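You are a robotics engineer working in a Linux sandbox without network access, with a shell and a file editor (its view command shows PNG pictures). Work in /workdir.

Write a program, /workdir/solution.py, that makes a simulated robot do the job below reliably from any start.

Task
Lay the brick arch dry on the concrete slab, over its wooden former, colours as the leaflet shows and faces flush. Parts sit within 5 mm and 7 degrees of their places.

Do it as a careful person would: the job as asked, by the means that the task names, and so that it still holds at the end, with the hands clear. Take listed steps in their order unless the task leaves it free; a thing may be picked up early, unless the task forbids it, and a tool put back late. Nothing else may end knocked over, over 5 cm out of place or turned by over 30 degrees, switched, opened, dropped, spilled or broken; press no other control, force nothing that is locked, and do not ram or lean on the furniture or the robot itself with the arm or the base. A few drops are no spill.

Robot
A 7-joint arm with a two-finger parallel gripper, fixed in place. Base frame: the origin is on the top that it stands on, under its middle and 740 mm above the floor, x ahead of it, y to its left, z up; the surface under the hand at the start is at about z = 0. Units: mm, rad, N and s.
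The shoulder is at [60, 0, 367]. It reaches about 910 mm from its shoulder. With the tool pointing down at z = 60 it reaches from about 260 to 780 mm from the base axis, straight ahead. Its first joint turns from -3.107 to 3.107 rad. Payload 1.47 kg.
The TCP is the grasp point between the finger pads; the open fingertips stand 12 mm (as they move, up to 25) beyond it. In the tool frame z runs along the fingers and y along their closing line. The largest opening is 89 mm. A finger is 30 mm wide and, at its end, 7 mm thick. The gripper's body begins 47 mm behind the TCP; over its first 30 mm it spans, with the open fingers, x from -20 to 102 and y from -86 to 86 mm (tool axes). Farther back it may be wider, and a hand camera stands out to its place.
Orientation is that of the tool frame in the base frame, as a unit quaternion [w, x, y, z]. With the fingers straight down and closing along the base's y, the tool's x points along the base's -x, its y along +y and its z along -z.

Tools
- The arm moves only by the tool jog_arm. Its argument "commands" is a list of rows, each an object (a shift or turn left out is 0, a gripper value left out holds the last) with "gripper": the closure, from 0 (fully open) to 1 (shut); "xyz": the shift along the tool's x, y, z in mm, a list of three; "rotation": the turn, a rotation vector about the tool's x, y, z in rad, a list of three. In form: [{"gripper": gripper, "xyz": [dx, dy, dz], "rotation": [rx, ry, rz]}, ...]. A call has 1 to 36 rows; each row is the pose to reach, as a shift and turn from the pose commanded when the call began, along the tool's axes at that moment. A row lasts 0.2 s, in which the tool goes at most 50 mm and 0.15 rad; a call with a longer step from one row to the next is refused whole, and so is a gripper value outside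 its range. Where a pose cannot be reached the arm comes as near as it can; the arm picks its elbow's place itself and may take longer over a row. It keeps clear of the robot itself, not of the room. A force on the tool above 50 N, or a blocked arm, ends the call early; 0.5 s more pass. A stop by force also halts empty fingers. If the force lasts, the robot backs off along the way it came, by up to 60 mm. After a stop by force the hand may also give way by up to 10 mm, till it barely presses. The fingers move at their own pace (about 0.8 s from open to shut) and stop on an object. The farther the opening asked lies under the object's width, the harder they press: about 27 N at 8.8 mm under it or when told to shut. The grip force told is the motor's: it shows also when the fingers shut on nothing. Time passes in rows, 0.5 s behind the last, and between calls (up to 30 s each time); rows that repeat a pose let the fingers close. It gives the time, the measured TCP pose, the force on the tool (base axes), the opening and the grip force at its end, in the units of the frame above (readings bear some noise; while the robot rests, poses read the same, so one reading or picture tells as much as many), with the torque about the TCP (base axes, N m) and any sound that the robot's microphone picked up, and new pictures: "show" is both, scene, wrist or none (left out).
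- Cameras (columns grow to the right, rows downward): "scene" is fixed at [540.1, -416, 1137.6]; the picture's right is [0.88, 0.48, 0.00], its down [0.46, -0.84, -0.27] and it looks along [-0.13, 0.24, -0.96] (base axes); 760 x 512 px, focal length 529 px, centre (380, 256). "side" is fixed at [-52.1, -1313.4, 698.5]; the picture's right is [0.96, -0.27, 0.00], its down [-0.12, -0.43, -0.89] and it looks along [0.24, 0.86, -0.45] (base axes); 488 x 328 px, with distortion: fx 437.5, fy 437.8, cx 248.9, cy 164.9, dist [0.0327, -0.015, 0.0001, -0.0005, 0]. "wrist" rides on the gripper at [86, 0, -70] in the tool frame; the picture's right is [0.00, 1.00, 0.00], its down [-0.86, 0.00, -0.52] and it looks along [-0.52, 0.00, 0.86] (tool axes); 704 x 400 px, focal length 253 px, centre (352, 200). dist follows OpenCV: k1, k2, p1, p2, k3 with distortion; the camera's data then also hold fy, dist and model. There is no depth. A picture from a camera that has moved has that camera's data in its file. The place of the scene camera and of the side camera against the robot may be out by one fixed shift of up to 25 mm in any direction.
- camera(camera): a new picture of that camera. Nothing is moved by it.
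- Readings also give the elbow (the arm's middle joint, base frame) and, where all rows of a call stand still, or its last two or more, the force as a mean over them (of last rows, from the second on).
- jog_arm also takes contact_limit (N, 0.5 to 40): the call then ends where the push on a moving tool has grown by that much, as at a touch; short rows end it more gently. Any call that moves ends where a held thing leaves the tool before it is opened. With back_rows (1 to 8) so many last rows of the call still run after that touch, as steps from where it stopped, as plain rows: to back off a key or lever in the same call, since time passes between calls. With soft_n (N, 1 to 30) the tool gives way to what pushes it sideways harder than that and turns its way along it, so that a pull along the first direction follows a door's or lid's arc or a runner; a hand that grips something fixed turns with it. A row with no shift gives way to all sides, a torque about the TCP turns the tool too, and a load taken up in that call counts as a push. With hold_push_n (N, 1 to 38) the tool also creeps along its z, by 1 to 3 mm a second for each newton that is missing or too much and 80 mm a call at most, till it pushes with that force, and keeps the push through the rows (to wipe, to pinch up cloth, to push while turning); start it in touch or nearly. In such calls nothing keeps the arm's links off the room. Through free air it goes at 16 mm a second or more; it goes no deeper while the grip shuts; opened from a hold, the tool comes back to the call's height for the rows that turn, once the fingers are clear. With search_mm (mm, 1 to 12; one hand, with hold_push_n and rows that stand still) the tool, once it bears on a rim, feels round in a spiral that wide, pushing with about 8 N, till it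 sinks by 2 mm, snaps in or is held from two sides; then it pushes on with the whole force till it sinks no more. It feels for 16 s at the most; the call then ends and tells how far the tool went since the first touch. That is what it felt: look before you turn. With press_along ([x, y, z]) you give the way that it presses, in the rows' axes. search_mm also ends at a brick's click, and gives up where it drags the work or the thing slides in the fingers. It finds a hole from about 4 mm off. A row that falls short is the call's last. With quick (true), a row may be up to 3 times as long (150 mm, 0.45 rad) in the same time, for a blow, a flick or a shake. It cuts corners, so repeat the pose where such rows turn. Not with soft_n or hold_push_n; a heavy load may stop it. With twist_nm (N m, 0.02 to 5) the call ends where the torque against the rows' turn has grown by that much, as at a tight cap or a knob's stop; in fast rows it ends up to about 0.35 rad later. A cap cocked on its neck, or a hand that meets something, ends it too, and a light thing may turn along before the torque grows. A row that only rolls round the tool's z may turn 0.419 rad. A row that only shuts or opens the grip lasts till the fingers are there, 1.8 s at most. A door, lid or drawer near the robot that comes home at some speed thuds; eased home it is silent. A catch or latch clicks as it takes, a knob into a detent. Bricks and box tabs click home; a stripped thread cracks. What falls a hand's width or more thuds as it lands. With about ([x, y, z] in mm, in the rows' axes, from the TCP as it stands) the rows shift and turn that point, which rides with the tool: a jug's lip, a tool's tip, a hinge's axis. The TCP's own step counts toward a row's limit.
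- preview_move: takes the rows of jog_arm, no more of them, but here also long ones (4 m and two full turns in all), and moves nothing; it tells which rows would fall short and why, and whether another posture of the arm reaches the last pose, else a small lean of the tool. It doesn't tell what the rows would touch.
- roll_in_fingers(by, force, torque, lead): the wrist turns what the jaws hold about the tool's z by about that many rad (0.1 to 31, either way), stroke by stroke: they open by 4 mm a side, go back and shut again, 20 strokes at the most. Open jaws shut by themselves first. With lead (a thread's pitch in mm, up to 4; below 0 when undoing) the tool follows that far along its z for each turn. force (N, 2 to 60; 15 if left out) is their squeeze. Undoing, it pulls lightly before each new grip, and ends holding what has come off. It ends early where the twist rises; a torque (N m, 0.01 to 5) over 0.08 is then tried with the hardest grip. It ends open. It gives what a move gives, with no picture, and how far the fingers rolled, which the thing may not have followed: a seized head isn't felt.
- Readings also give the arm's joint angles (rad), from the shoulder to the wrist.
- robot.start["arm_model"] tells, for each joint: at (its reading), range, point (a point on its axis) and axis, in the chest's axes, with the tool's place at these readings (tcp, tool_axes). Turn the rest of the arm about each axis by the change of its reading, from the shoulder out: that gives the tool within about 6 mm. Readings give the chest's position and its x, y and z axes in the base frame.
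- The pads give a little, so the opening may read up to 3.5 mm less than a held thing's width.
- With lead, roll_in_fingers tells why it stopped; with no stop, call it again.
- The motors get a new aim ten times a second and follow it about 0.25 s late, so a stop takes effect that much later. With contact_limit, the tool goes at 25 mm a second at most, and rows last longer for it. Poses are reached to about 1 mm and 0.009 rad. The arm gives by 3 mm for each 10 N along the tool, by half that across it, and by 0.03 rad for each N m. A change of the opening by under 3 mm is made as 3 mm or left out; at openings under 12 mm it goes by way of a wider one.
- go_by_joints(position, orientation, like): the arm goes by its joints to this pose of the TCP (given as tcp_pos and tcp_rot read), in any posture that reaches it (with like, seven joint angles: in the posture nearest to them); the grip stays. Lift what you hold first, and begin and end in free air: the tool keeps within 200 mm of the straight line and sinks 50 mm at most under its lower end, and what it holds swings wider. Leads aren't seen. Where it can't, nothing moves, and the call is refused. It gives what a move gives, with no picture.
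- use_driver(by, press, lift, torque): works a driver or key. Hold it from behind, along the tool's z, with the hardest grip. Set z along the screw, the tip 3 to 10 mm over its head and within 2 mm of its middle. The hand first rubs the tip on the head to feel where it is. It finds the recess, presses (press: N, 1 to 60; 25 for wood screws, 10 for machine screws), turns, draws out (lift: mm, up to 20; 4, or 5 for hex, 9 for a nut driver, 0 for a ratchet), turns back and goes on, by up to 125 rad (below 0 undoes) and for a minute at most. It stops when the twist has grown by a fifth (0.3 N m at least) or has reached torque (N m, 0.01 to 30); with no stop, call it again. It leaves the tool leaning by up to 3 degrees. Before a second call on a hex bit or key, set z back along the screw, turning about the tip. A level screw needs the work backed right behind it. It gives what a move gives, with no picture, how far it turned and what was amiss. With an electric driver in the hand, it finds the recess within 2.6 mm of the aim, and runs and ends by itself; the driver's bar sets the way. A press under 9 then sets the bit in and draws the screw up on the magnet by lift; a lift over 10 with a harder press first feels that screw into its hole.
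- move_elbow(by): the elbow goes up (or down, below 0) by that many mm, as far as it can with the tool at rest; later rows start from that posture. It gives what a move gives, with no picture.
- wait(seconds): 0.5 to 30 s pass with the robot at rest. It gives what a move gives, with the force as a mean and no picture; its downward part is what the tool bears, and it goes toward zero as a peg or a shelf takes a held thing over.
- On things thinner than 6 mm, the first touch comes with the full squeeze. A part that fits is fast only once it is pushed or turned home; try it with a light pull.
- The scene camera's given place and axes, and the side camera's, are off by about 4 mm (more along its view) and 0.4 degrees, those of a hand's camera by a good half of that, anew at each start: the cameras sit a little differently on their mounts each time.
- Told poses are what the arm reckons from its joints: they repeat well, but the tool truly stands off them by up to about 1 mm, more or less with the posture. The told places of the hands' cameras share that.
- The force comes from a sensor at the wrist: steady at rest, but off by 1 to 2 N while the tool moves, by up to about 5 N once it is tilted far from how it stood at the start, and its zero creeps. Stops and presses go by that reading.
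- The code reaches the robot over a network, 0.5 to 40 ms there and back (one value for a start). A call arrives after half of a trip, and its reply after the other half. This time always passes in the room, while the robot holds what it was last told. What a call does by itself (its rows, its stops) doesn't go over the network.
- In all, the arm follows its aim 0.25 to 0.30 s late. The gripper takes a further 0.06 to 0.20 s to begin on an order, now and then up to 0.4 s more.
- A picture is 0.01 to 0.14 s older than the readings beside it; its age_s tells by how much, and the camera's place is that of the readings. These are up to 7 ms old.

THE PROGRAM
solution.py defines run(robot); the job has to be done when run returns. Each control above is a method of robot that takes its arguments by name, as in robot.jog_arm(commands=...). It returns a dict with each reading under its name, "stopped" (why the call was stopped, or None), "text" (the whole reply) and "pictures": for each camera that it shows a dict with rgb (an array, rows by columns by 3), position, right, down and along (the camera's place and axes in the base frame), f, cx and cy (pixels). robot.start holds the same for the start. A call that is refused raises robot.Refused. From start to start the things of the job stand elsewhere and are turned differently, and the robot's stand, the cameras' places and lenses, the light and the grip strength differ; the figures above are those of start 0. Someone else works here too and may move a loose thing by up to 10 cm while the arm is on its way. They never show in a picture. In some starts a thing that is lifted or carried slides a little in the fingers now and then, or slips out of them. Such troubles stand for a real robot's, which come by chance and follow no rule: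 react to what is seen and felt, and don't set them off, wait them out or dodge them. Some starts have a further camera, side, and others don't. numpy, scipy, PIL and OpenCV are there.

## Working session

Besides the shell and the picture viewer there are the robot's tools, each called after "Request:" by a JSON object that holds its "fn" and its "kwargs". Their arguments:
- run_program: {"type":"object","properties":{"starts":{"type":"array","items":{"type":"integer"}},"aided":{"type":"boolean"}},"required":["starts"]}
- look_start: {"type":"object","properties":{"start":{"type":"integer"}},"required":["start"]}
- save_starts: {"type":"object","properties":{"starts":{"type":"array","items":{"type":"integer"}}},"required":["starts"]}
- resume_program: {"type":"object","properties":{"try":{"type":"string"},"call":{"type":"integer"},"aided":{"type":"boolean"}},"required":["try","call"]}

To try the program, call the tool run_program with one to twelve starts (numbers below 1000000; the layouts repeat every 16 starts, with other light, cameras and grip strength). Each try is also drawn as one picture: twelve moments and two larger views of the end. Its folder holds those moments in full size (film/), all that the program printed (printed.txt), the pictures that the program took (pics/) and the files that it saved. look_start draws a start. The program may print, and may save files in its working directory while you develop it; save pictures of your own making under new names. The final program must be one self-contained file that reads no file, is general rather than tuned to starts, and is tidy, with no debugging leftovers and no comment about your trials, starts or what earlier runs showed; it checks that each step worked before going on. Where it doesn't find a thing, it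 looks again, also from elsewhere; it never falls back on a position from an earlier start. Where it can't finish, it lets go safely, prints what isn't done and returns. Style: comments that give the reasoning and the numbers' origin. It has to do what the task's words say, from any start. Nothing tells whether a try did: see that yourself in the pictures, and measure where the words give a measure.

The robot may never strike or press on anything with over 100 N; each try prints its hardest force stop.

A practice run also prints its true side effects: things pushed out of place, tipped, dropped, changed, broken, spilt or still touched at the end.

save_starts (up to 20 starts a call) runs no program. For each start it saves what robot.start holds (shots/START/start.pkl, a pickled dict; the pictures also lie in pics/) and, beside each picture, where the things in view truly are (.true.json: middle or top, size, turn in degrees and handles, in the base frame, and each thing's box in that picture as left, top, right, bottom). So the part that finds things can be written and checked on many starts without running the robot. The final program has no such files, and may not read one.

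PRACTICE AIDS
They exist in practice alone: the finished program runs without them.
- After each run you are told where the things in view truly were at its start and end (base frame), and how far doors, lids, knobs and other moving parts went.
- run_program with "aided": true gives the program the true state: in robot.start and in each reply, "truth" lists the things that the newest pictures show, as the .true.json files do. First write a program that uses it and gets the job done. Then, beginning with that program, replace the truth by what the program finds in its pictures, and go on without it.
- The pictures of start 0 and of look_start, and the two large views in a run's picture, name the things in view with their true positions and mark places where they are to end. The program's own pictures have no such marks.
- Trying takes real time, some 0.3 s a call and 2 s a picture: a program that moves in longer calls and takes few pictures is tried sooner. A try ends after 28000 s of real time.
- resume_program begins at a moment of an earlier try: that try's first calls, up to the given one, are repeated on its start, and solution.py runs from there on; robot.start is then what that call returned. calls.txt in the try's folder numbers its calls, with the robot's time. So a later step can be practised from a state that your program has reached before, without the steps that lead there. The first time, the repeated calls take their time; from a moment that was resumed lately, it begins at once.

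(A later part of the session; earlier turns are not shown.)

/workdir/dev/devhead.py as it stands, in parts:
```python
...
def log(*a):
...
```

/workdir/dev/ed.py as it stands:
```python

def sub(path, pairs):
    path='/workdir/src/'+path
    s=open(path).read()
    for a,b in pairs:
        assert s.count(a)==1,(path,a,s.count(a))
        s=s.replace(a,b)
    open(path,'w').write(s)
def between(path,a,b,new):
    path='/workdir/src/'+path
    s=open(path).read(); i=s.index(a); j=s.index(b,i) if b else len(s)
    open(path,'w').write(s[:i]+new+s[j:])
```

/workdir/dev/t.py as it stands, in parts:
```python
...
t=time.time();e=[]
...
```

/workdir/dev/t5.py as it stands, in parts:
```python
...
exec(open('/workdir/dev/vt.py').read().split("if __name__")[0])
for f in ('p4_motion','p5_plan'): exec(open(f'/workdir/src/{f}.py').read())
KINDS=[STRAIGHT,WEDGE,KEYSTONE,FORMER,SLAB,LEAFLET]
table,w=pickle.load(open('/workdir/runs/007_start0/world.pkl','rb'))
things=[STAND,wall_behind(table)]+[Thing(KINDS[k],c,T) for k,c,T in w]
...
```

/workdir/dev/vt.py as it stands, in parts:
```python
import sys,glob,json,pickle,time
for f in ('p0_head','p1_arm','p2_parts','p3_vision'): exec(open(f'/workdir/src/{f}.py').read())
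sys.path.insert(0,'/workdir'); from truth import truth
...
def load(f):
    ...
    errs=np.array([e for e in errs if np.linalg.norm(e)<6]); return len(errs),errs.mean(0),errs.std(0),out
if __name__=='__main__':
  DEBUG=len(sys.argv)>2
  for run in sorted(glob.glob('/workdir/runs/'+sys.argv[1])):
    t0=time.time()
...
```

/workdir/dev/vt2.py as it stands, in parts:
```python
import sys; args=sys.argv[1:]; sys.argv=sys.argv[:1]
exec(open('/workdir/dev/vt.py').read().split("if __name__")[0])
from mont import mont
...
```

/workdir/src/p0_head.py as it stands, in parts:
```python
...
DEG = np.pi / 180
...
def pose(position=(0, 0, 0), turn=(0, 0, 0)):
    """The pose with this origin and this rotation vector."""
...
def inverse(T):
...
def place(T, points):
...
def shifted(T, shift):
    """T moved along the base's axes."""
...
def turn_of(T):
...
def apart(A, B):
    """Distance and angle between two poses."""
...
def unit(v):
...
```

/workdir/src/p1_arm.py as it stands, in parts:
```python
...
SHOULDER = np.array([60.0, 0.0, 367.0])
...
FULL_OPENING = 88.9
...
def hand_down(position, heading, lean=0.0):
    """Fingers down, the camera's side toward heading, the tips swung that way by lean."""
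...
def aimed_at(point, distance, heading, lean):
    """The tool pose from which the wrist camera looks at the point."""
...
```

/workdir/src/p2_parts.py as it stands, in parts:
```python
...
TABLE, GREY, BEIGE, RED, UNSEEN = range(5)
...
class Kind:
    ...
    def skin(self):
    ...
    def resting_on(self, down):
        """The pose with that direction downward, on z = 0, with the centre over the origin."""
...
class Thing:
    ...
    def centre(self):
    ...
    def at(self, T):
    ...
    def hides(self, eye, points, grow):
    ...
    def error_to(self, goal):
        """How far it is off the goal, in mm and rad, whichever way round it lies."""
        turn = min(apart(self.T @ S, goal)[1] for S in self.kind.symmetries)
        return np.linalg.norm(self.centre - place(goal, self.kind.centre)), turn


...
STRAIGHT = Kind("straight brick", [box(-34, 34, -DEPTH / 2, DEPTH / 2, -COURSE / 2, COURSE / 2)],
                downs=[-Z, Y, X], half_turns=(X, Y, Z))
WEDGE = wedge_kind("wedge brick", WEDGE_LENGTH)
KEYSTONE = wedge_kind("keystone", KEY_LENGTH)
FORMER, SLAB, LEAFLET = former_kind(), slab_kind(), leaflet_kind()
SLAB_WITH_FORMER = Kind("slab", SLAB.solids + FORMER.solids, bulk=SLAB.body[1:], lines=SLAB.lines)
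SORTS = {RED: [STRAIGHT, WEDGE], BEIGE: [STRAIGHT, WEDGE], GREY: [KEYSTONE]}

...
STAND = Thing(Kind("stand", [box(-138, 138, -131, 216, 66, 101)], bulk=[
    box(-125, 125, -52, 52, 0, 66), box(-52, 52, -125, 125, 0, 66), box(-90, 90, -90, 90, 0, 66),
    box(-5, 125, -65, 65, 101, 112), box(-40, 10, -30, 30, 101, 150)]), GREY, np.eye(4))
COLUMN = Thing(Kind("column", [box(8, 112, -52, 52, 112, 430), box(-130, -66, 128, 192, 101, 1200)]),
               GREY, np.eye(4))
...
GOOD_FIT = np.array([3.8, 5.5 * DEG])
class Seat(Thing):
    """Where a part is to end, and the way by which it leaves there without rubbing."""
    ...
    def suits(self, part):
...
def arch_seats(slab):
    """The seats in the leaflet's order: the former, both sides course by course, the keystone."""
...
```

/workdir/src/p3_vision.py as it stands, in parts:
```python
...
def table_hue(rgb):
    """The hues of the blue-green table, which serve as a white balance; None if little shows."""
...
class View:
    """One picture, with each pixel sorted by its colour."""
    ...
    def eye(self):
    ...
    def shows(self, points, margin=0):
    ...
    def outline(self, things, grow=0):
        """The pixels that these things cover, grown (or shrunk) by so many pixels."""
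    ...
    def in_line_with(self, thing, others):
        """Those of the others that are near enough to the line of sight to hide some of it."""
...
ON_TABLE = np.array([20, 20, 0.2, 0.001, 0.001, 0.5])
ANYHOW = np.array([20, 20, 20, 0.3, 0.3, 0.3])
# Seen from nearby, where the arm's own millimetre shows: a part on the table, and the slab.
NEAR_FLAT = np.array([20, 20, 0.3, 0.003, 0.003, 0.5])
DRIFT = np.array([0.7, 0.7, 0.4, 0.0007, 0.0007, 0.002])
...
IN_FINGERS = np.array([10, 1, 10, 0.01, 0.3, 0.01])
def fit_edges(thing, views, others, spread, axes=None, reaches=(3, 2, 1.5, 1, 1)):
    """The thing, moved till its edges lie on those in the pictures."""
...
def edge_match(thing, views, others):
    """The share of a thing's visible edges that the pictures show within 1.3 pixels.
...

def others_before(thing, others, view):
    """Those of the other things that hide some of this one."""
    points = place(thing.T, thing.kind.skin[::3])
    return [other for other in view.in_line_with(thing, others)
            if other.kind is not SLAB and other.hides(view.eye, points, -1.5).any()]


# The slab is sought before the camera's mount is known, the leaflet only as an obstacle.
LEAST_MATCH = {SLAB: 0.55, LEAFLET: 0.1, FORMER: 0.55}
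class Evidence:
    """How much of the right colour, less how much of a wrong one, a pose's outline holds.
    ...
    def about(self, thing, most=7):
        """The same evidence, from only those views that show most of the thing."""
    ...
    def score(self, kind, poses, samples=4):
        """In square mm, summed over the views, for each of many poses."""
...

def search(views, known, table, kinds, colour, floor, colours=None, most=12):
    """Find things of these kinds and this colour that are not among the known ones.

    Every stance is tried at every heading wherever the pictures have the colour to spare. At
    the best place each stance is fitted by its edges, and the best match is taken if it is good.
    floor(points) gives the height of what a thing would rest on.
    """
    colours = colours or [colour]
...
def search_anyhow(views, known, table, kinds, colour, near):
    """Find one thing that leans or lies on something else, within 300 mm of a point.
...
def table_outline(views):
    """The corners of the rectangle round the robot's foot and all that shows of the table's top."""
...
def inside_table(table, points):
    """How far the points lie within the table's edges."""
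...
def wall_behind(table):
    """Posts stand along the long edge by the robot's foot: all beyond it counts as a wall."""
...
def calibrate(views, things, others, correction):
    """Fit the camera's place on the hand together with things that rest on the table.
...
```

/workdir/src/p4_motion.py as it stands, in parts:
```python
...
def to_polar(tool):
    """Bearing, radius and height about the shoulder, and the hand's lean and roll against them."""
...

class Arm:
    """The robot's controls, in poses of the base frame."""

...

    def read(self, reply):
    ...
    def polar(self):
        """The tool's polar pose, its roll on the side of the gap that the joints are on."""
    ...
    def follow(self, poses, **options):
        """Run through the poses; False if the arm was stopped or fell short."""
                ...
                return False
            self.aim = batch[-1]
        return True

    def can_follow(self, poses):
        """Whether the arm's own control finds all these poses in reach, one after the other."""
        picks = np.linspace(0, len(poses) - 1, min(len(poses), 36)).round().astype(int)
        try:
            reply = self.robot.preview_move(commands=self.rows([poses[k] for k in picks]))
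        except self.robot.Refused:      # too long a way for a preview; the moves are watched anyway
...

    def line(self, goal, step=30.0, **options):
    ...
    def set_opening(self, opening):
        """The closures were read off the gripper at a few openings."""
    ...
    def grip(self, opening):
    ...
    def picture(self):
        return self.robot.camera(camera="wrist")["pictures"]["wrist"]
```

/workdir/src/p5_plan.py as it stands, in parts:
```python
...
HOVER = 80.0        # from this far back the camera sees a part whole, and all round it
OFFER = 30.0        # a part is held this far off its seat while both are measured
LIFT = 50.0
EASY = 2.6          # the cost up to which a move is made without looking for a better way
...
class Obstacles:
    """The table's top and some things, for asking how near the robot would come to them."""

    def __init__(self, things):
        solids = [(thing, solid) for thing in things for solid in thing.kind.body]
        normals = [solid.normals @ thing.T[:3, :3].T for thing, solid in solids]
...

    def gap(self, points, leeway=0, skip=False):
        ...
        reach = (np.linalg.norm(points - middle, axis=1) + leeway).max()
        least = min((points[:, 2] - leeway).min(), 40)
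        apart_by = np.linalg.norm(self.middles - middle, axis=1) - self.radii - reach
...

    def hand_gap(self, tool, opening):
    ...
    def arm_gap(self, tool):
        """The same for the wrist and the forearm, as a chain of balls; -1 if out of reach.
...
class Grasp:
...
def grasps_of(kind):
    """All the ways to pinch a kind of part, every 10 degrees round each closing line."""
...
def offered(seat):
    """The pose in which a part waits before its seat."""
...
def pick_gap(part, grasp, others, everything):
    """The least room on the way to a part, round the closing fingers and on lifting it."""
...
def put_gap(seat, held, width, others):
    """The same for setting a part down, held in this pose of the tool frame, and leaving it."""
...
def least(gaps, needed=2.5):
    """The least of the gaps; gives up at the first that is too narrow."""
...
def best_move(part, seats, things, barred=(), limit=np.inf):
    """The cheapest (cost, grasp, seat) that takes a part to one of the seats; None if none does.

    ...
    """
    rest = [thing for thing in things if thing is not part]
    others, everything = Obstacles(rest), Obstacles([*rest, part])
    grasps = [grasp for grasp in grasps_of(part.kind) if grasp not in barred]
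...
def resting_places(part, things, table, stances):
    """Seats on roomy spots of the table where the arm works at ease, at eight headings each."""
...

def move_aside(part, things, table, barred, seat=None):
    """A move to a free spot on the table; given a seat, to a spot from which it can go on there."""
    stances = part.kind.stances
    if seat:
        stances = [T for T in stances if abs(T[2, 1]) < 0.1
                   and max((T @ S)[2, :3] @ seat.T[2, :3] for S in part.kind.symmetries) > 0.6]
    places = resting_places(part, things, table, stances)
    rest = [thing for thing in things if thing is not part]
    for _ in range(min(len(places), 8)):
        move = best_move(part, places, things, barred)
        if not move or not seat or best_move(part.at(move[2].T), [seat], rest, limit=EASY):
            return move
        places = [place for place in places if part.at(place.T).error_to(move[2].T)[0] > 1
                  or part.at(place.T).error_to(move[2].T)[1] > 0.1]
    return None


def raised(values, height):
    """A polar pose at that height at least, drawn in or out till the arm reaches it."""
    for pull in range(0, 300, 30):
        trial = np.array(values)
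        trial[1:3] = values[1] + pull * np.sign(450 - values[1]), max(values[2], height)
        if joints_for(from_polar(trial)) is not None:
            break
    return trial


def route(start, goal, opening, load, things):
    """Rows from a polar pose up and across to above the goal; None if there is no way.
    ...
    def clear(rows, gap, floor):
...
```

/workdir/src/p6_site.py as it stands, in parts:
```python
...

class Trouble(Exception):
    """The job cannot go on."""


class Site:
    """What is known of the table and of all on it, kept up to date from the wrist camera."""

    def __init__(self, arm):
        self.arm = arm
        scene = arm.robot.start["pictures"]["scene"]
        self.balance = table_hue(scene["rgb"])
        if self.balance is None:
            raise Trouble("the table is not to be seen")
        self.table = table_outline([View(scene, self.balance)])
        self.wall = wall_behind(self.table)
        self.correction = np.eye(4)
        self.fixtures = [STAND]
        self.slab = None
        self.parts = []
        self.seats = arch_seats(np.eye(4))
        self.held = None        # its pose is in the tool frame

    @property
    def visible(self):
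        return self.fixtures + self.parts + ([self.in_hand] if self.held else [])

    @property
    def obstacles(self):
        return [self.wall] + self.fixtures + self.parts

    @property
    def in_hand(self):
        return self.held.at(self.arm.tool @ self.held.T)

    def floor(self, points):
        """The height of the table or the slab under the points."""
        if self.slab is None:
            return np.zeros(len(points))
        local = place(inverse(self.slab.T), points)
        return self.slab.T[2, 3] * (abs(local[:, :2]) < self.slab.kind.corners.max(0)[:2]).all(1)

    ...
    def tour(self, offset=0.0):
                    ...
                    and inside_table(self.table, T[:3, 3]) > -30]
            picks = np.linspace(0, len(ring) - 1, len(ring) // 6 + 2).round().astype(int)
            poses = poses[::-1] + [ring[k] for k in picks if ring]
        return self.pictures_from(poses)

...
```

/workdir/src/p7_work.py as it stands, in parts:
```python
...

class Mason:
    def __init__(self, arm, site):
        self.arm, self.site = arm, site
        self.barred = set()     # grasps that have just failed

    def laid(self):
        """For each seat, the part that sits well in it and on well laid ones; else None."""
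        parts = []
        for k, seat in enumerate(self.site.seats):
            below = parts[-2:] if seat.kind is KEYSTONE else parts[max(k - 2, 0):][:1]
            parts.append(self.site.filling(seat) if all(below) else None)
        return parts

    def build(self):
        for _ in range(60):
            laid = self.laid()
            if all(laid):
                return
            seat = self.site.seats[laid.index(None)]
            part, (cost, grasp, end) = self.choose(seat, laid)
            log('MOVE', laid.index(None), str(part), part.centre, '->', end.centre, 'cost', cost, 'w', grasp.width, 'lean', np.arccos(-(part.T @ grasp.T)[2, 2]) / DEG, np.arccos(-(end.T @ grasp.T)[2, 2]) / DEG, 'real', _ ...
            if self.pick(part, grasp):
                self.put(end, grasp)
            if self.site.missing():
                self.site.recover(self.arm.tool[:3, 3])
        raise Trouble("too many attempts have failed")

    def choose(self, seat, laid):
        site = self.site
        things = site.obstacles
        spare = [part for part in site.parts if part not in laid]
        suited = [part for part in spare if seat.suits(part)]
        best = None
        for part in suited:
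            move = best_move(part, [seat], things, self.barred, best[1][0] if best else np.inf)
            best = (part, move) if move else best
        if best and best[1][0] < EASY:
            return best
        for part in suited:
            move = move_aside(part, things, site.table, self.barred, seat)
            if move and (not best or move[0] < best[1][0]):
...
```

```bash
cd /workdir/dev && python3 - <<'EOF'
from ed import *
between('p6_site.py','class Trouble',None,'''class Trouble(Exception):
    """The job cannot go on."""


class Site:
    """What is known of the table and of all on it, kept up to date from the wrist camera."""

    def __init__(self, arm):
        self.arm = arm
        self.balance = self.table = self.wall = self.slab = None
        self.correction = np.eye(4)
        self.fixtures = [STAND, COLUMN]
        self.parts = []
        self.seats = arch_seats(np.eye(4))
        self.held = None        # its pose is in the tool frame
        self.arch_in_doubt = False

    @property
    def in_hand(self):
        return self.held.at(self.arm.tool @ self.held.T)

    @property
    def visible(self):
        return self.fixtures + self.parts + ([self.in_hand] if self.held else [])

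    @property
    def obstacles(self):
        return [self.wall] + self.fixtures + self.parts

    def floor(self, points):
        """The height of the table or the slab under the points."""
        if self.slab is None:
            return np.zeros(len(points))
        local = place(inverse(self.slab.T), points)
        return self.slab.T[2, 3] * (abs(local[:, :2]) < SLAB.corners.max(0)[:2]).all(1)

    def on_slab(self, thing):
        return self.floor(thing.centre[None])[0] > 0

    def settled(self, thing):
        """The thing set flat on the table; None if it leans or lies on something else."""
        flat = thing.settled()
        distance, angle = thing.error_to(flat.T)
        square = min(abs(flat.T[2, 1]), 1 - abs(flat.T[2, 1])) < 0.01
        return flat if distance < 3 and angle < 0.07 and square else None

    def missing(self):
        """One seat for each part that is known neither on the table nor in the hand."""
        seats = list(self.seats)
        for part in self.parts + [self.held] * bool(self.held):
            taken = next((seat for seat in seats if seat.suits(part)), None)
            seats = [seat for seat in seats if seat is not taken]
        return seats

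    def filling(self, seat):
        """The part that sits well in this seat, if any."""
        return next((part for part in self.parts
                     if seat.suits(part) and (part.error_to(seat.T) < GOOD_FIT).all()), None)

    # Getting about

    def go_over(self, goal):
        """Move the hand to somewhere above the goal; False if it did not get there."""
        arm = self.arm
        for _ in range(2):
            rows = route(arm.polar(), goal, max(arm.opening, arm.wanted), self.held, self.obstacles)
            if rows:
                return arm.follow(rows)
            if Obstacles(self.obstacles).hand_gap(arm.tool, arm.opening) < 30:
                self.withdraw()
        log('  NO ROUTE', goal[:3, 3])  #DEV
        return False

    def go_to(self, goal):
        return self.go_over(goal) and (apart(self.arm.aim, goal)[0] < 1 or self.arm.line(goal, 40))

    def withdraw(self):
        """Get the hand out of a tight place, gently and by the roomiest way."""
        arm, obstacles = self.arm, Obstacles(self.obstacles)
        back = -arm.aim[:3, 2]
        ways = [unit(Z + share * back) for share in (0, 0.5, 1, 3, 100)]

        def room(way):
            tools = [shifted(arm.aim, way * distance) for distance in (8, 20, 35, 60)]
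            gaps = [obstacles.hand_gap(T, arm.opening) for T in tools]
            if self.held:
                gaps += [obstacles.gap(place(T @ self.held.T, self.held.kind.skin)) for T in tools]
            return np.minimum(gaps, 10).sum() + 5 * way[2]

        arm.line(shifted(arm.aim, 60 * max(ways, key=room)), contact_limit=20)

    # Taking pictures

    def views_of(self, pictures):
        return [View(p, self.balance, self.correction, p["opening"]) for p in pictures]

    def look(self):
        return self.views_of([self.arm.picture()])[0]

    def pictures_from(self, poses):
        """Pictures from those of the poses that are in reach and well clear of everything."""
        obstacles = Obstacles(self.obstacles)
        return [self.arm.picture() for T in poses
                if min(obstacles.hand_gap(T, FULL_OPENING), obstacles.arm_gap(T)) > 25
                and self.go_to(T)]

    def tour(self, offset=0.0):
        """Pictures of the whole table: a near ring looking inward, a far ring looking down."""
        poses = []
        for radius, lean in ((270, 0.15), (610, 0.5)):
            ring = [aimed_at(place(pose(SHOULDER * [1, 1, 0], Z * b), X * radius), 480, b, lean)
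                    for b in np.arange(120, -121, -5) * DEG + offset]
            ring = [T for T in ring if self.wall.distance(T[:3, 3]) > 150
                    and inside_table(self.table, T[:3, 3]) > -30]
            picks = np.linspace(0, len(ring) - 1, len(ring) // 6 + 2).round().astype(int)
            poses = poses[::-1] + [ring[k] for k in picks if ring]
        return self.pictures_from(poses)

    def round_about(self, point, height):
        """Pictures of one spot from both sides and from beyond it, with the TCP that high."""
        bearing = np.arctan2(point[1], point[0] - SHOULDER[0])
        poses = []
        for heading, lean in ((1.5, 0.05), (1.5, 0.8), (0, 0.05), (0, 0.7), (-1.5, 0.8), (-1.5, 0.05)):
            trials = (aimed_at(point, d, bearing + heading, lean) for d in range(200, 900, 10))
            poses.append(next(T for T in trials if T[2, 3] > height))
        return self.pictures_from(poses)

    # Finding things

    def find_table(self, pictures, views_of):
        hues_seen = [hue for hue in (table_hue(picture["rgb"]) for picture in pictures) if hue]
        if not hues_seen:
            raise Trouble("the table is not to be seen")
        self.balance = np.median(hues_seen, 0)
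        views = views_of(pictures)
        self.table = table_outline(views)
        self.wall = wall_behind(self.table)
        return views

    def survey(self):
        """Find the leaflet and the slab, fit the camera's mount to the slab, find the parts."""
        self.find_table([self.arm.robot.start["pictures"]["scene"]],
                        lambda pictures: [View(pictures[0], self.balance)])
        # Until all is known the hand stays well above the leaflet's top, the highest thing here.
        self.arm.line(shifted(self.arm.aim, Z * max(370 - self.arm.aim[2, 3], 0)))
        pictures = []
        for offset in (0, 12 * DEG, -12 * DEG):
            pictures += self.tour(offset)
            views = self.find_table(pictures, self.views_of)
            leaflet = search(views, self.fixtures, self.table, [LEAFLET], GREY, self.floor,
                             [GREY, BEIGE, RED])
            slab = search(views, self.fixtures + leaflet, self.table, [SLAB], GREY, self.floor)
            if slab and leaflet:
                break
        else:
            raise Trouble("the slab and the leaflet were not both found")
        slab, leaflet = slab[0], leaflet[0]
        self.fixtures += [leaflet, slab]
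        views += self.views_of(self.round_about(slab.centre, 310))
        self.correction = calibrate(views, [slab], self.fixtures, self.correction)
        self.slab, self.seats = slab, arch_seats(slab.T)
        # The leaflet's outline says little about its place along the table: that is tried by steps.
        trials = [fit_edges(leaflet.at(leaflet.T @ pose(Y * shift)), views, [slab], ON_TABLE,
                            reaches=(4, 2)) for shift in range(-40, 41, 10)]
        leaflet.T = max(trials, key=lambda trial: edge_match(trial, views, [slab])).T
        log('slab', slab.T[:3, 3], turn_of(slab.T), 'mount', self.correction[:3, 3], turn_of(self.correction) * 1000, len(views), 'leaflet', leaflet.centre, edge_match(leaflet, views, [slab]))  #DEV
        self.find_parts(views)

    def find_parts(self, views, near=None):
        """Search pictures for the missing parts; near a given spot also for ones that lean."""
        for colour, family in SORTS:
            def wanted():
                return [seat.kind for seat in self.missing()
                        if seat.colour == colour and seat.kind in family]

            if wanted():
                kinds = [kind for kind in family if kind in wanted()]
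                self.parts += search(views, self.visible, self.table, kinds, colour, self.floor,
                                     most=len(wanted()))
            for kind in family:     # one too many of a kind was taken for the wrong one
                alike = [p for p in self.parts if p.kind is kind and p.colour == colour]
                if wanted() and len(alike) > sum(seat.suits(p) for seat in self.seats for p in alike[:1]):
                    self.parts.remove(min(alike, key=lambda p: edge_match(p, views, self.visible)))
                    self.parts += search(views, self.visible, self.table, wanted()[:1], colour, self.floor)
            for kind in wanted() if near is not None else []:
                self.parts += search_anyhow(views, self.visible, self.table, [kind], colour, near)
        log('found', len(self.parts), 'missing', *map(str, self.missing()))  #DEV

    def refit(self, part, views):
        """The part as the pictures show it near its known pose; None if they do not."""
        flat = self.settled(part)
        others = [thing for thing in self.visible if thing is not part]
        fitted = fit_edges(flat or part, views, others, NEAR_FLAT if flat else NEARBY,
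                           reaches=(5, 3, 2, 1.5, 1))
        match, share = edge_match(fitted, views, others), colour_shares(fitted, views, others)
        log('  refit', str(part), fitted.centre, 'moved', fitted.centre - part.centre, fitted.error_to(part.T)[1] / DEG, 'match', match, share[part.colour], bool(flat))  #DEV
        return fitted if match > 0.6 and share[part.colour] > 0.8 else None

    def review(self, views):
        """Forget the loose parts where the pictures show bare table; doubt the arch likewise."""
        for part in list(self.parts):
            share = colour_shares(part, views, self.visible)
            if self.on_slab(part) and share.sum() - share[part.colour] > 0.25:
                log('  doubt', str(part), part.centre, share)  #DEV
                self.arch_in_doubt = True
            elif not self.on_slab(part) and share[TABLE] > 0.15:
                log('  gone', str(part), part.centre, share)  #DEV
                self.parts.remove(part)

    def update(self, view):
        """Take in what one picture shows to have moved."""
        count = len(self.parts)
        self.review([view])
        if len(self.parts) < count:
            self.find_parts([view])

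    def inspect_arch(self):
        """Measure all that stands on the slab anew; returns the views."""
        views = self.views_of(self.round_about(place(self.slab.T, Z * 110), 345))
        for part in sorted(filter(self.on_slab, self.parts), key=lambda part: part.centre[2]):
            seen = self.refit(part, views)
            if seen:
                part.T = seen.T
            else:
                self.parts.remove(part)
        self.arch_in_doubt = False
        self.review(views)
        if self.missing():
            self.find_parts(views, self.slab.centre)
        self.arch_in_doubt = False

    def recover(self, near, offset):
        """Look for the missing parts round a spot, and failing that all over the table."""
        near = near * [1, 1, 0]
        for take in (lambda: self.round_about(near, 310), lambda: self.tour(offset)):
            if self.missing():
                views = self.views_of(take())
                self.review(views)
                self.find_parts(views, near)

    # Measuring at close range

    def drift(self, view):
        """The small shift by which this picture shows the slab off its known pose."""
        formed = self.filling(self.seats[0])
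        guide = Thing(SLAB_WITH_FORMER if formed else SLAB, GREY, self.slab.T)
        others = [thing for thing in self.visible if thing not in (formed, self.slab)]
        fitted = fit_edges(guide, [view], others, DRIFT, reaches=(2.5, 1.5, 1, 1))
        log('  drift', place(inverse(guide.T), fitted.T[:3, 3]), turn_of(inverse(guide.T) @ fitted.T) * 1000, edge_match(fitted, [view], others))  #DEV
        return fitted.T @ inverse(guide.T)

    def measure_held(self, view):
        """Measure how the held part sits in the fingers; False if that is not to be made out."""
        pads = view.tool @ pose(Z * 6)

        def fitted(start):
            part = fit_edges(start, [view], [], IN_FINGERS, pads, reaches=(6, 4, 2, 1.5, 1))
            share = colour_shares(part, [view], [])
            return edge_match(part, [view], []) - (share.sum() - share[part.colour]), part

        expected = self.held.at(view.tool @ self.held.T)
        match, part = fitted(expected)
        if match < 0.8:     # it may have slid or turned between the pads
            slips = itertools.product(range(-24, 25, 4), range(-12, 33, 4), np.arange(-48, 49, 6) * DEG)
            poses = np.array([pads @ pose([x, 0, z], Y * a) @ inverse(pads) @ expected.T
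                              for x, z, a in slips])
            scores = Evidence([view], [part.colour], []).score(part.kind, poses, 12)
            trials = [fitted(expected.at(poses[k])) for k in np.argsort(-scores)[:40:2]]
            match, part = max([(match + 0.05, part), *trials], key=lambda trial: trial[0])
        held = self.held.at(inverse(view.tool) @ part.T)
        log('  held', held.centre - self.held.centre, turn_of(held.T @ inverse(self.held.T)) / DEG, 'match', match)  #DEV
        if match > 0.5:
            self.held = held
        return match > 0.5
''')
sub('p2_parts.py',[("SORTS = {RED: [STRAIGHT, WEDGE], BEIGE: [STRAIGHT, WEDGE], GREY: [KEYSTONE]}","SORTS = [(BEIGE, [FORMER]), (RED, [STRAIGHT, WEDGE]), (BEIGE, [STRAIGHT, WEDGE]), (GREY, [KEYSTONE])]"),
("        return np.linalg.norm(self.centre - place(goal, self.kind.centre)), turn","        return np.array([np.linalg.norm(self.centre - place(goal, self.kind.centre)), turn])")])
sub('p3_vision.py',[("colours=None, most=12","colours=None, most=1"),
('''# Seen from nearby, where the arm's own millimetre shows: a part on the table, and the slab.
''','''# Seen again from nearby: a part anywhere, a part on the table, and the slab.
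NEARBY = np.array([4, 4, 4, 0.06, 0.06, 0.06])
''')])
between('p3_vision.py','def others_before','# The slab is sought','''def colour_shares(thing, views, others):
    """How much of each colour the pictures show where the thing should be in plain sight.

    A few pixels prove nothing, so the shares add up to 1 only where there are many.
    """
    counts = np.zeros(UNSEEN + 1)
    points = place(thing.T, thing.kind.skin[::2])
    for view in views:
        if view.shows(points).any():
            before = [other for other in view.in_line_with(thing, others)
                      if other.hides(view.eye, points, -1.5).any()]
            plain = view.outline([thing], -3) & ~view.outline(before, 3) & ~view.outline(view.hand, 7)
            counts += np.bincount(view.colours[plain], minlength=UNSEEN + 1)
    return counts[:UNSEEN] / (counts[:UNSEEN].sum() + 100)


''')
sub('p4_motion.py',[('''        return self.robot.camera(camera="wrist")["pictures"]["wrist"]''','''        return dict(self.robot.camera(camera="wrist")["pictures"]["wrist"], opening=self.opening)'''),
('''            self.aim = batch[-1]
''','''            # The commanded pose is not told and shifts at each stop, so half of what the arm
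            # ends off its aim is put down to that.
            off = inverse(batch[-1]) @ self.tool
            self.aim = batch[-1] @ pose(off[:3, 3] / 2, turn_of(off) / 2)
'''),
])
between('p5_plan.py','def move_aside','def raised','''def move_aside(part, things, table, barred, seat=None):
    """A move to a free spot on the table; given a seat, to a spot from which it can go on there.

    A part that cannot be turned far enough is set down on an edge, to tip the rest of the way.
    """
    stances = part.kind.stances[:4 - (part.kind is FORMER)]
    if seat:
        stances = [T for T in stances if abs(T[2, 1]) < 0.1
                   and max((T @ S)[2, :3] @ seat.T[2, :3] for S in part.kind.symmetries) > 0.6]
    rest = [thing for thing in things if thing is not part]
    places = resting_places(part, things, table, stances)
    for _ in range(6):
        move = best_move(part, places, things, barred) if places else None
        if not move:
            break
        if not seat or best_move(part.at(move[2].T), [seat], rest, limit=EASY):
            return move
        places = [place for place in places if (place.error_to(move[2].T) > 0.1).any()]
    if seat and part.kind is not FORMER and abs(part.T[2, 1]) > 0.5:
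        edges = [part.kind.resting_on(-(pose(turn=axis * tip) @ T)[2, :3]) for T in stances[:2]
                 for axis in (np.cross(T[:3, 1], Z),) for tip in (-25 * DEG, 25 * DEG)]
        return best_move(part, resting_places(part, things, table, edges), things, barred)
    return None


''')
sub('p5_plan.py',[('''    rest = [thing for thing in things if thing is not part]
    others, everything''','''    if not seats:
        return None
    rest = [thing for thing in things if thing is not part]
    others, everything'''),(" if places else None","")])
between('p7_work.py','class Mason',None,'''class Mason:
    """Brings the parts to their seats one by one, and puts right what goes wrong on the way."""

    def __init__(self, arm, site):
        self.arm, self.site = arm, site
        self.barred = set()     # grasps that have just failed
        self.width = 0.0        # of what is held

    def laid(self):
        """For each seat, the part that sits well in it and on well laid ones; else None."""
        parts = []
        for k, seat in enumerate(self.site.seats):
            below = parts[-2:] if seat.kind is KEYSTONE else parts[max(k - 2, 0):][:1]
            parts.append(self.site.filling(seat) if all(below) else None)
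        return parts

    def build(self):
        site = self.site
        searches, lost, checked = 0, 0, False
        for _ in range(110):
            laid = self.laid()
            seat = None if all(laid) else site.seats[laid.index(None)]
            lacking = seat and not any(seat.suits(p) and p not in laid for p in site.parts)
            if site.held:
                self.unload()
            elif site.arch_in_doubt or not (seat or checked):
                self.arm.set_opening(FULL_OPENING)
                site.inspect_arch()
                checked = True
            elif not seat:
                return
            elif len(site.missing()) > lost or lacking:
                searches = searches + 1 if len(site.missing()) <= lost else 0
                if searches > 2:
                    raise Trouble(f"a {seat} is nowhere to be seen")
                self.arm.set_opening(FULL_OPENING)
                site.recover(self.arm.tool[:3, 3], searches * 10 * DEG)
                lost = len(site.missing())
            else:
                checked, lost = False, len(site.missing())
                self.make_move(*self.choose(seat, laid))
        raise Trouble("too many attempts have failed")

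    def choose(self, seat, laid):
        """The next part to move, with its grasp and where it goes."""
        site = self.site
        things = site.obstacles
        spare = [part for part in site.parts if part not in laid]
        empty = [s for s, part in zip(site.seats, laid) if not part]
        astray = [part for part in spare
                  if min(s.distance(place(part.T, part.kind.skin)).min() for s in empty) < 4]

        def aside(parts, onward=None):
            for part in parts:
                move = move_aside(part, things, site.table, self.barred, onward)
                if move:
                    return part, move
            return None

        # What lies where the arch is to be goes first, from the top down.
        if len(astray) > 1 or astray and not seat.suits(astray[0]):
            choice = aside(sorted(astray, key=lambda part: -part.centre[2]))
            if not choice:
                raise Trouble(f"a {astray[0]} lies in the way and cannot be taken")
            return choice
        suited = astray or [part for part in spare if seat.suits(part)]
        best, cost = None, np.inf
        for part in suited:
            move = best_move(part, [seat], things, self.barred, cost)
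            best, cost = ((part, move), move[0]) if move else (best, cost)
        if cost < EASY:
            return best
        choice = aside(self.in_the_way(suited, [seat], spare, EASY)) or aside(suited, seat)
        if choice and choice[1][0] < cost:
            return choice
        for part in [] if best else suited:
            places = resting_places(part, things, site.table, part.kind.stances)
            choice = aside(self.in_the_way([part], places, spare, np.inf)) or aside([part])
            if choice:
                return choice
        if best:
            return best
        raise Trouble(f"there is no way to bring a {seat}")

    def in_the_way(self, parts, seats, spare, limit):
        """The loose parts that keep one of these parts from being taken to one of the seats."""
        fixed = [thing for thing in self.site.obstacles if thing not in spare]
        for part in parts:
            move = best_move(part, seats, fixed, self.barred, limit)
            if move:
                _, grasp, end = move
                return [other for other in spare if other is not part and min(
                    *pick_gap(part, grasp, *[Obstacles([other])] * 2, False),
                    *put_gap(end, inverse(grasp.T), grasp.width, Obstacles([other], False))) < 5]
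        return []

    def make_move(self, part, move):
        _, grasp, seat = move
        log('MOVE', sum(map(bool, self.laid())), str(part), part.centre, '->', seat.centre, 'cost', move[0], 'w', grasp.width, 'lean', np.arccos(-(part.T @ grasp.T)[2, 2]) / DEG, np.arccos(-(seat.T @ grasp.T)[2, 2]) / DEG, 'real', _time.time() % 10000)  #DEV
        if self.rehearse(part, grasp, seat) and self.pick(part, grasp) and self.put(seat):
            self.barred.clear()

    def bar(self, grasp):
        """Rule out a grasp that failed, and those much like it."""
        kind = next(kind for kind in (STRAIGHT, WEDGE, KEYSTONE, FORMER) if grasp in grasps_of(kind))
        self.barred |= {other for other in grasps_of(kind) if apart(other.T, grasp.T)[1] < 0.1}

    def rehearse(self, part, grasp, seat):
        """Whether there is a way for the whole move, and the arm can follow it."""
        things = self.site.obstacles
        tool, end = part.T @ grasp.T, seat.T @ grasp.T
        hover, lifted, offer = tool @ pose(-Z * HOVER), shifted(tool, Z * LIFT), offered(seat) @ grasp.T
        there = route(self.arm.polar(), hover, grasp.opening, None, things)
        if not there:
            self.site.withdraw()
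            there = route(self.arm.polar(), hover, grasp.opening, None, things)
        back = route(to_polar(lifted), offer, grasp.width, part.at(inverse(grasp.T)),
                     [thing for thing in things if thing is not part])
        if there and back and self.arm.can_follow(
                [*thinned(there, 13), hover, tool, lifted, *thinned(back, 16), offer, end,
                 end @ pose(-Z * HOVER)]):
            return True
        log('  rehearsal failed', bool(there), bool(back))  #DEV
        self.bar(grasp)
        return False

    def pick(self, part, grasp):
        """Look at the part from just above, grip it and lift it; False if it is not held."""
        arm, site = self.arm, self.site
        arm.set_opening(grasp.opening)
        if not site.go_to(part.T @ grasp.T @ pose(-Z * HOVER)):
            return self.mishap(grasp)
        view = site.look()
        seen = site.refit(part, [view])
        if seen:
            part.T = seen.T
        elif site.on_slab(part):
            site.arch_in_doubt = True
            return False
        else:
            site.parts.remove(part)
            site.find_parts([view])
        site.update(view)
        rest = [thing for thing in site.obstacles if thing is not part]
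        if part not in site.parts or least(
                pick_gap(part, grasp, Obstacles(rest), Obstacles([*rest, part])), 1.5) < 0:
            return False
        tool = part.T @ grasp.T
        if not (arm.line(tool @ pose(-Z * (HOVER - 15))) and arm.line(tool, contact_limit=8)):
            return self.mishap(grasp)
        arm.grip(grasp.width - 14)      # 9 mm under the width gives the full squeeze
        if abs(arm.opening + 1 - grasp.width) > 4:
            arm.grip(grasp.opening)
            return self.mishap(None)
        site.parts.remove(part)
        site.held, self.width = part.at(inverse(arm.tool) @ part.T), arm.opening
        arm.line(shifted(tool, Z * LIFT), 15)
        return self.still_holding()

    def mishap(self, grasp):
        """Something was not where it was thought to be: back away, to look again."""
        log('  MISHAP', self.arm.stopped)  #DEV
        if grasp:
            self.bar(grasp)
        self.site.withdraw()
        self.site.update(self.site.look())
        return False

    def still_holding(self):
        """The fingers close further when the part has slipped out."""
        site = self.site
        if "left" in (self.arm.stopped or "") or "held" in (self.arm.stopped or ""):
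            self.arm.follow([self.arm.aim])
        if site.held and self.arm.opening < self.width - 6:
            log('  DROPPED', site.in_hand.centre)  #DEV
            site.arch_in_doubt |= site.slab.distance(site.in_hand.centre * [1, 1, 0]) < 120
            site.held = None
            site.withdraw()
        return site.held is not None

    def put(self, seat):
        """Set the held part down in a seat and let go; False if that did not come about."""
        arm, site = self.arm, self.site
        on_arch, drift = site.on_slab(seat), np.eye(4)

        def tool_at(gap):
            return shifted(drift @ seat.T, gap * seat.way_out) @ inverse(site.held.T)

        arrived = site.go_over(tool_at(OFFER))
        if not (self.still_holding() and arrived):
            return False
        for gap in (OFFER, 7, 0):
            view = site.look()
            known = site.measure_held(view)
            site.update(view)
            others = Obstacles(site.obstacles)
            free = others.gap(place(seat.T, seat.kind.skin)) > -3.5
            if not (known and free and least(put_gap(seat, site.held.T, self.width, others), 1) > 0):
                log('  cannot put', known, free)  #DEV
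                break
            if on_arch and gap < OFFER:
                drift = site.drift(view)
            if gap:
                arrived = arm.line(tool_at(gap), contact_limit=6)
            else:
                arm.line(tool_at(2.5), 2, contact_limit=5)
                arm.line(tool_at(0), 0.8, contact_limit=4)
                log('  at', place(inverse(drift @ site.slab.T), site.in_hand.centre) - place(inverse(site.slab.T), seat.centre), site.in_hand.error_to(drift @ seat.T)[1] / DEG)  #DEV
                arrived = apart(arm.tool, tool_at(0))[0] < 3
            if not self.still_holding():
                return False
            if not arrived:
                break
        else:
            self.let_go(on_arch)
            return True
        site.arch_in_doubt |= on_arch and not arrived
        site.withdraw()
        self.still_holding()
        return False

    def let_go(self, on_arch):
        """Open, back away and see how the part has come to rest."""
        arm, site = self.arm, self.site
        part, site.held = site.in_hand, None
        site.parts.append(part)
        arm.grip(self.width + 14)
        arm.line(arm.aim @ pose(-Z * HOVER), 20)
        view = site.look()
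        seen = site.refit(part, [view])
        if seen:
            part.T = inverse(site.drift(view)) @ seen.T if on_arch else seen.T
            log('  LAID', [(k, place(inverse(site.slab.T), part.centre) - place(inverse(site.slab.T), s.centre), round(part.error_to(s.T)[1] / DEG, 1)) for k, s in enumerate(site.seats) if part.error_to(s.T)[0] < 15])  #DEV
        elif not on_arch:
            site.parts.remove(part)
            site.find_parts([view])
        site.arch_in_doubt |= on_arch and part not in self.laid()
        site.update(view)

    def unload(self):
        """Set a part that could not be laid down on a free spot of the table."""
        site = self.site
        site.measure_held(site.look())
        others, held = Obstacles(site.obstacles), site.held
        places = [Seat(s.kind, s.colour, s.T @ S, Z) for S in held.kind.symmetries
                  for s in resting_places(held, site.obstacles, site.table, held.kind.stances[:3])]
        for seat in sorted(places, key=lambda seat: (seat.T @ inverse(held.T))[2, 2]):
            if least(put_gap(seat, held.T, self.width, others)) > 0:
                self.put(seat)
                return
        raise Trouble(f"there is no place to set the {held} down")


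def run(robot):
    arm = Arm(robot)
    site = Site(arm)
    log('start', _time.time() % 10000)  #DEV
    try:
        site.survey()
        import pickle; pickle.dump((site.table, [([STRAIGHT, WEDGE, KEYSTONE, FORMER, SLAB, LEAFLET].index(k.kind), k.colour, k.T) for k in site.visible[2:]]), open('world.pkl', 'wb'))  #DEV
        Mason(arm, site).build()
    except Trouble as why:
        print("Not done:", why)
    log('end', _time.time() % 10000, _time.process_time())  #DEV
''')
sub('p7_work.py',[('''                return [other for other in spare if other is not part and min(
                    *pick_gap(part, grasp, *[Obstacles([other])] * 2, False),
                    *put_gap(end, inverse(grasp.T), grasp.width, Obstacles([other], False))) < 5]
''','''                alone = {other: Obstacles([other], table=False) for other in spare if other is not part}
                return [other for other, it in alone.items() if min(
                    *pick_gap(part, grasp, it, it), *put_gap(end, inverse(grasp.T), grasp.width, it)) < 5]
''')])
sub('p5_plan.py',[('''    def __init__(self, things):
        solids''','''    def __init__(self, things, table=True):
        self.ground = 0 if table else -np.inf
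        solids'''),("least = min((points[:, 2] - leeway).min(), 40)","least = min((points[:, 2] - leeway).min() - self.ground, 40)")])
between('p4_motion.py','        picks = np.linspace(0, len(poses)','        try:','')
sub('p4_motion.py',[("self.rows([poses[k] for k in picks])","self.rows(poses)"),('''class Arm:''','''def thinned(items, count):
    """At most that many of the items, evenly picked, the first and the last among them."""
    return [items[k] for k in np.linspace(0, len(items) - 1, min(len(items), count)).round().astype(int)]


class Arm:''')])
sub('p6_site.py',[('''            picks = np.linspace(0, len(ring) - 1, len(ring) // 6 + 2).round().astype(int)
            poses = poses[::-1] + [ring[k] for k in picks if ring]
''','''            poses = poses[::-1] + thinned(ring, len(ring) // 6 + 2)
''')])
EOF
cat > pt.py <<'EOF'
# offline planner test on a try's world.pkl
import sys; args=sys.argv[1:]; sys.argv=sys.argv[:1]
exec(open('/workdir/dev/vt.py').read().split("if __name__")[0])
import time as _time
for f in ('p4_motion','p5_plan','p6_site','p7_work'): exec(open(f'/workdir/src/{f}.py').read())
KINDS=[STRAIGHT,WEDGE,KEYSTONE,FORMER,SLAB,LEAFLET]
def world(run):
    table,w=pickle.load(open(run+'/world.pkl','rb'))
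    things=[Thing(KINDS[k],c,T) for k,c,T in w]
    site=Site(None); site.table=table; site.wall=wall_behind(table)
    site.slab=[t for t in things if t.kind is SLAB][0]; site.seats=arch_seats(site.slab.T)
    site.fixtures+=[t for t in things if t.kind in KINDS[4:]]; site.parts=[t for t in things if t.kind in KINDS[:4]]
    return site
def play(site,steps=40,verbose=True):
    m=Mason(None,site); out=[]; at=to_polar(hand_down([450,0,370],0))
    for _ in range(steps):
        laid=m.laid()
        if all(laid): break
        t0=time.time(); k=laid.index(None)
        try: part,(c,g,end)=m.choose(site.seats[k],laid)
        except Trouble as e: out.append(f'TROUBLE {k} {e} {time.time()-t0:.0f}s'); break
        tool=part.T@g.T
        there=route(at,tool@pose(-Z*HOVER),g.opening,None,site.obstacles)
        back=route(to_polar(shifted(tool,Z*LIFT)),offered(end)@g.T,g.width,part.at(inverse(g.T)),[t for t in site.obstacles if t is not part])
        lean=lambda T: round(np.degrees(np.arccos(-(T@g.T)[2,2])))
        out.append(f'{k}{"" if site.on_slab(end) else " ASIDE"+str(part.centre.round())}:{c:.1f} w{g.width:.0f} {lean(part.T)}/{lean(end.T)}'+(f' {time.time()-t0:.0f}s' if time.time()-t0>3 else '')+('' if there and back else f' NOROUTE{bool(there)}{bool(back)}'))
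        if not(there and back): m.bar(g); continue
        m.barred.clear(); part.T=end.T if site.on_slab(end) else part.at(end.T).settled().T; at=to_polar(end.T@g.T@pose(-Z*HOVER))
    return out
if __name__=='__main__':
    for run in sorted(glob.glob('/workdir/runs/'+args[0])):
        t0=time.time(); print(run[14:],' | '.join(play(world(run))),round(time.time()-t0))
EOF
python3 pt.py '006_start[48]'; python3 pt.py '007*'
```

```text
006_start4 0:2.6 w30 13/60 3s | 1:0.7 w50 10/10 | 2:0.7 w50 10/10 | 3:0.6 w50 0/0 | 4:0.6 w50 0/0 | 5:0.6 w50 0/0 | 6:2.4 w50 50/50 | 7:0.1 w50 0/0 | 8:0.4 w50 10/10 | 9:0.2 w50 10/10 | 10:0.5 w50 0/20 | 11:0.3 w50 20/20 | 12:0.4 w50 10/30 | 13:0.1 w50 10/10 | 14:0.1 w50 10/10 | 15 ASIDE[698. 468.  47.]:1.7 w57 20/20 3s | 15:0.0 w50 0/0 17
006_start8 0:0.0 w44 0/0 | 1:0.7 w50 10/10 | 2:0.7 w50 10/10 | 3:1.3 w50 20/20 | 4:2.3 w50 50/50 | 5:0.6 w50 0/0 | 6:0.6 w50 0/0 | 7:0.1 w50 0/0 | 8:1.1 w50 40/40 | 9:0.2 w50 10/10 | 10:0.2 w50 0/20 | 11:0.3 w50 20/20 | TROUBLE 12 there is no way to bring a beige wedge brick 3s 10
007_start0 0:0.0 w44 0/0 | 1:0.7 w50 10/10 | 2:0.8 w50 10/10 | 3:0.6 w50 0/0 | 4:0.6 w50 0/0 | 5:0.6 w50 0/0 | 6:0.6 w50 0/0 | 7:0.4 w50 10/10 | 8:0.9 w50 30/30 | 9:0.2 w50 10/10 | 10:0.4 w50 0/20 | 11:0.3 w50 20/20 | 12:0.3 w50 20/20 | 13:0.1 w50 10/10 | 14:0.1 w50 10/10 | 15:0.0 w50 0/0 14
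```

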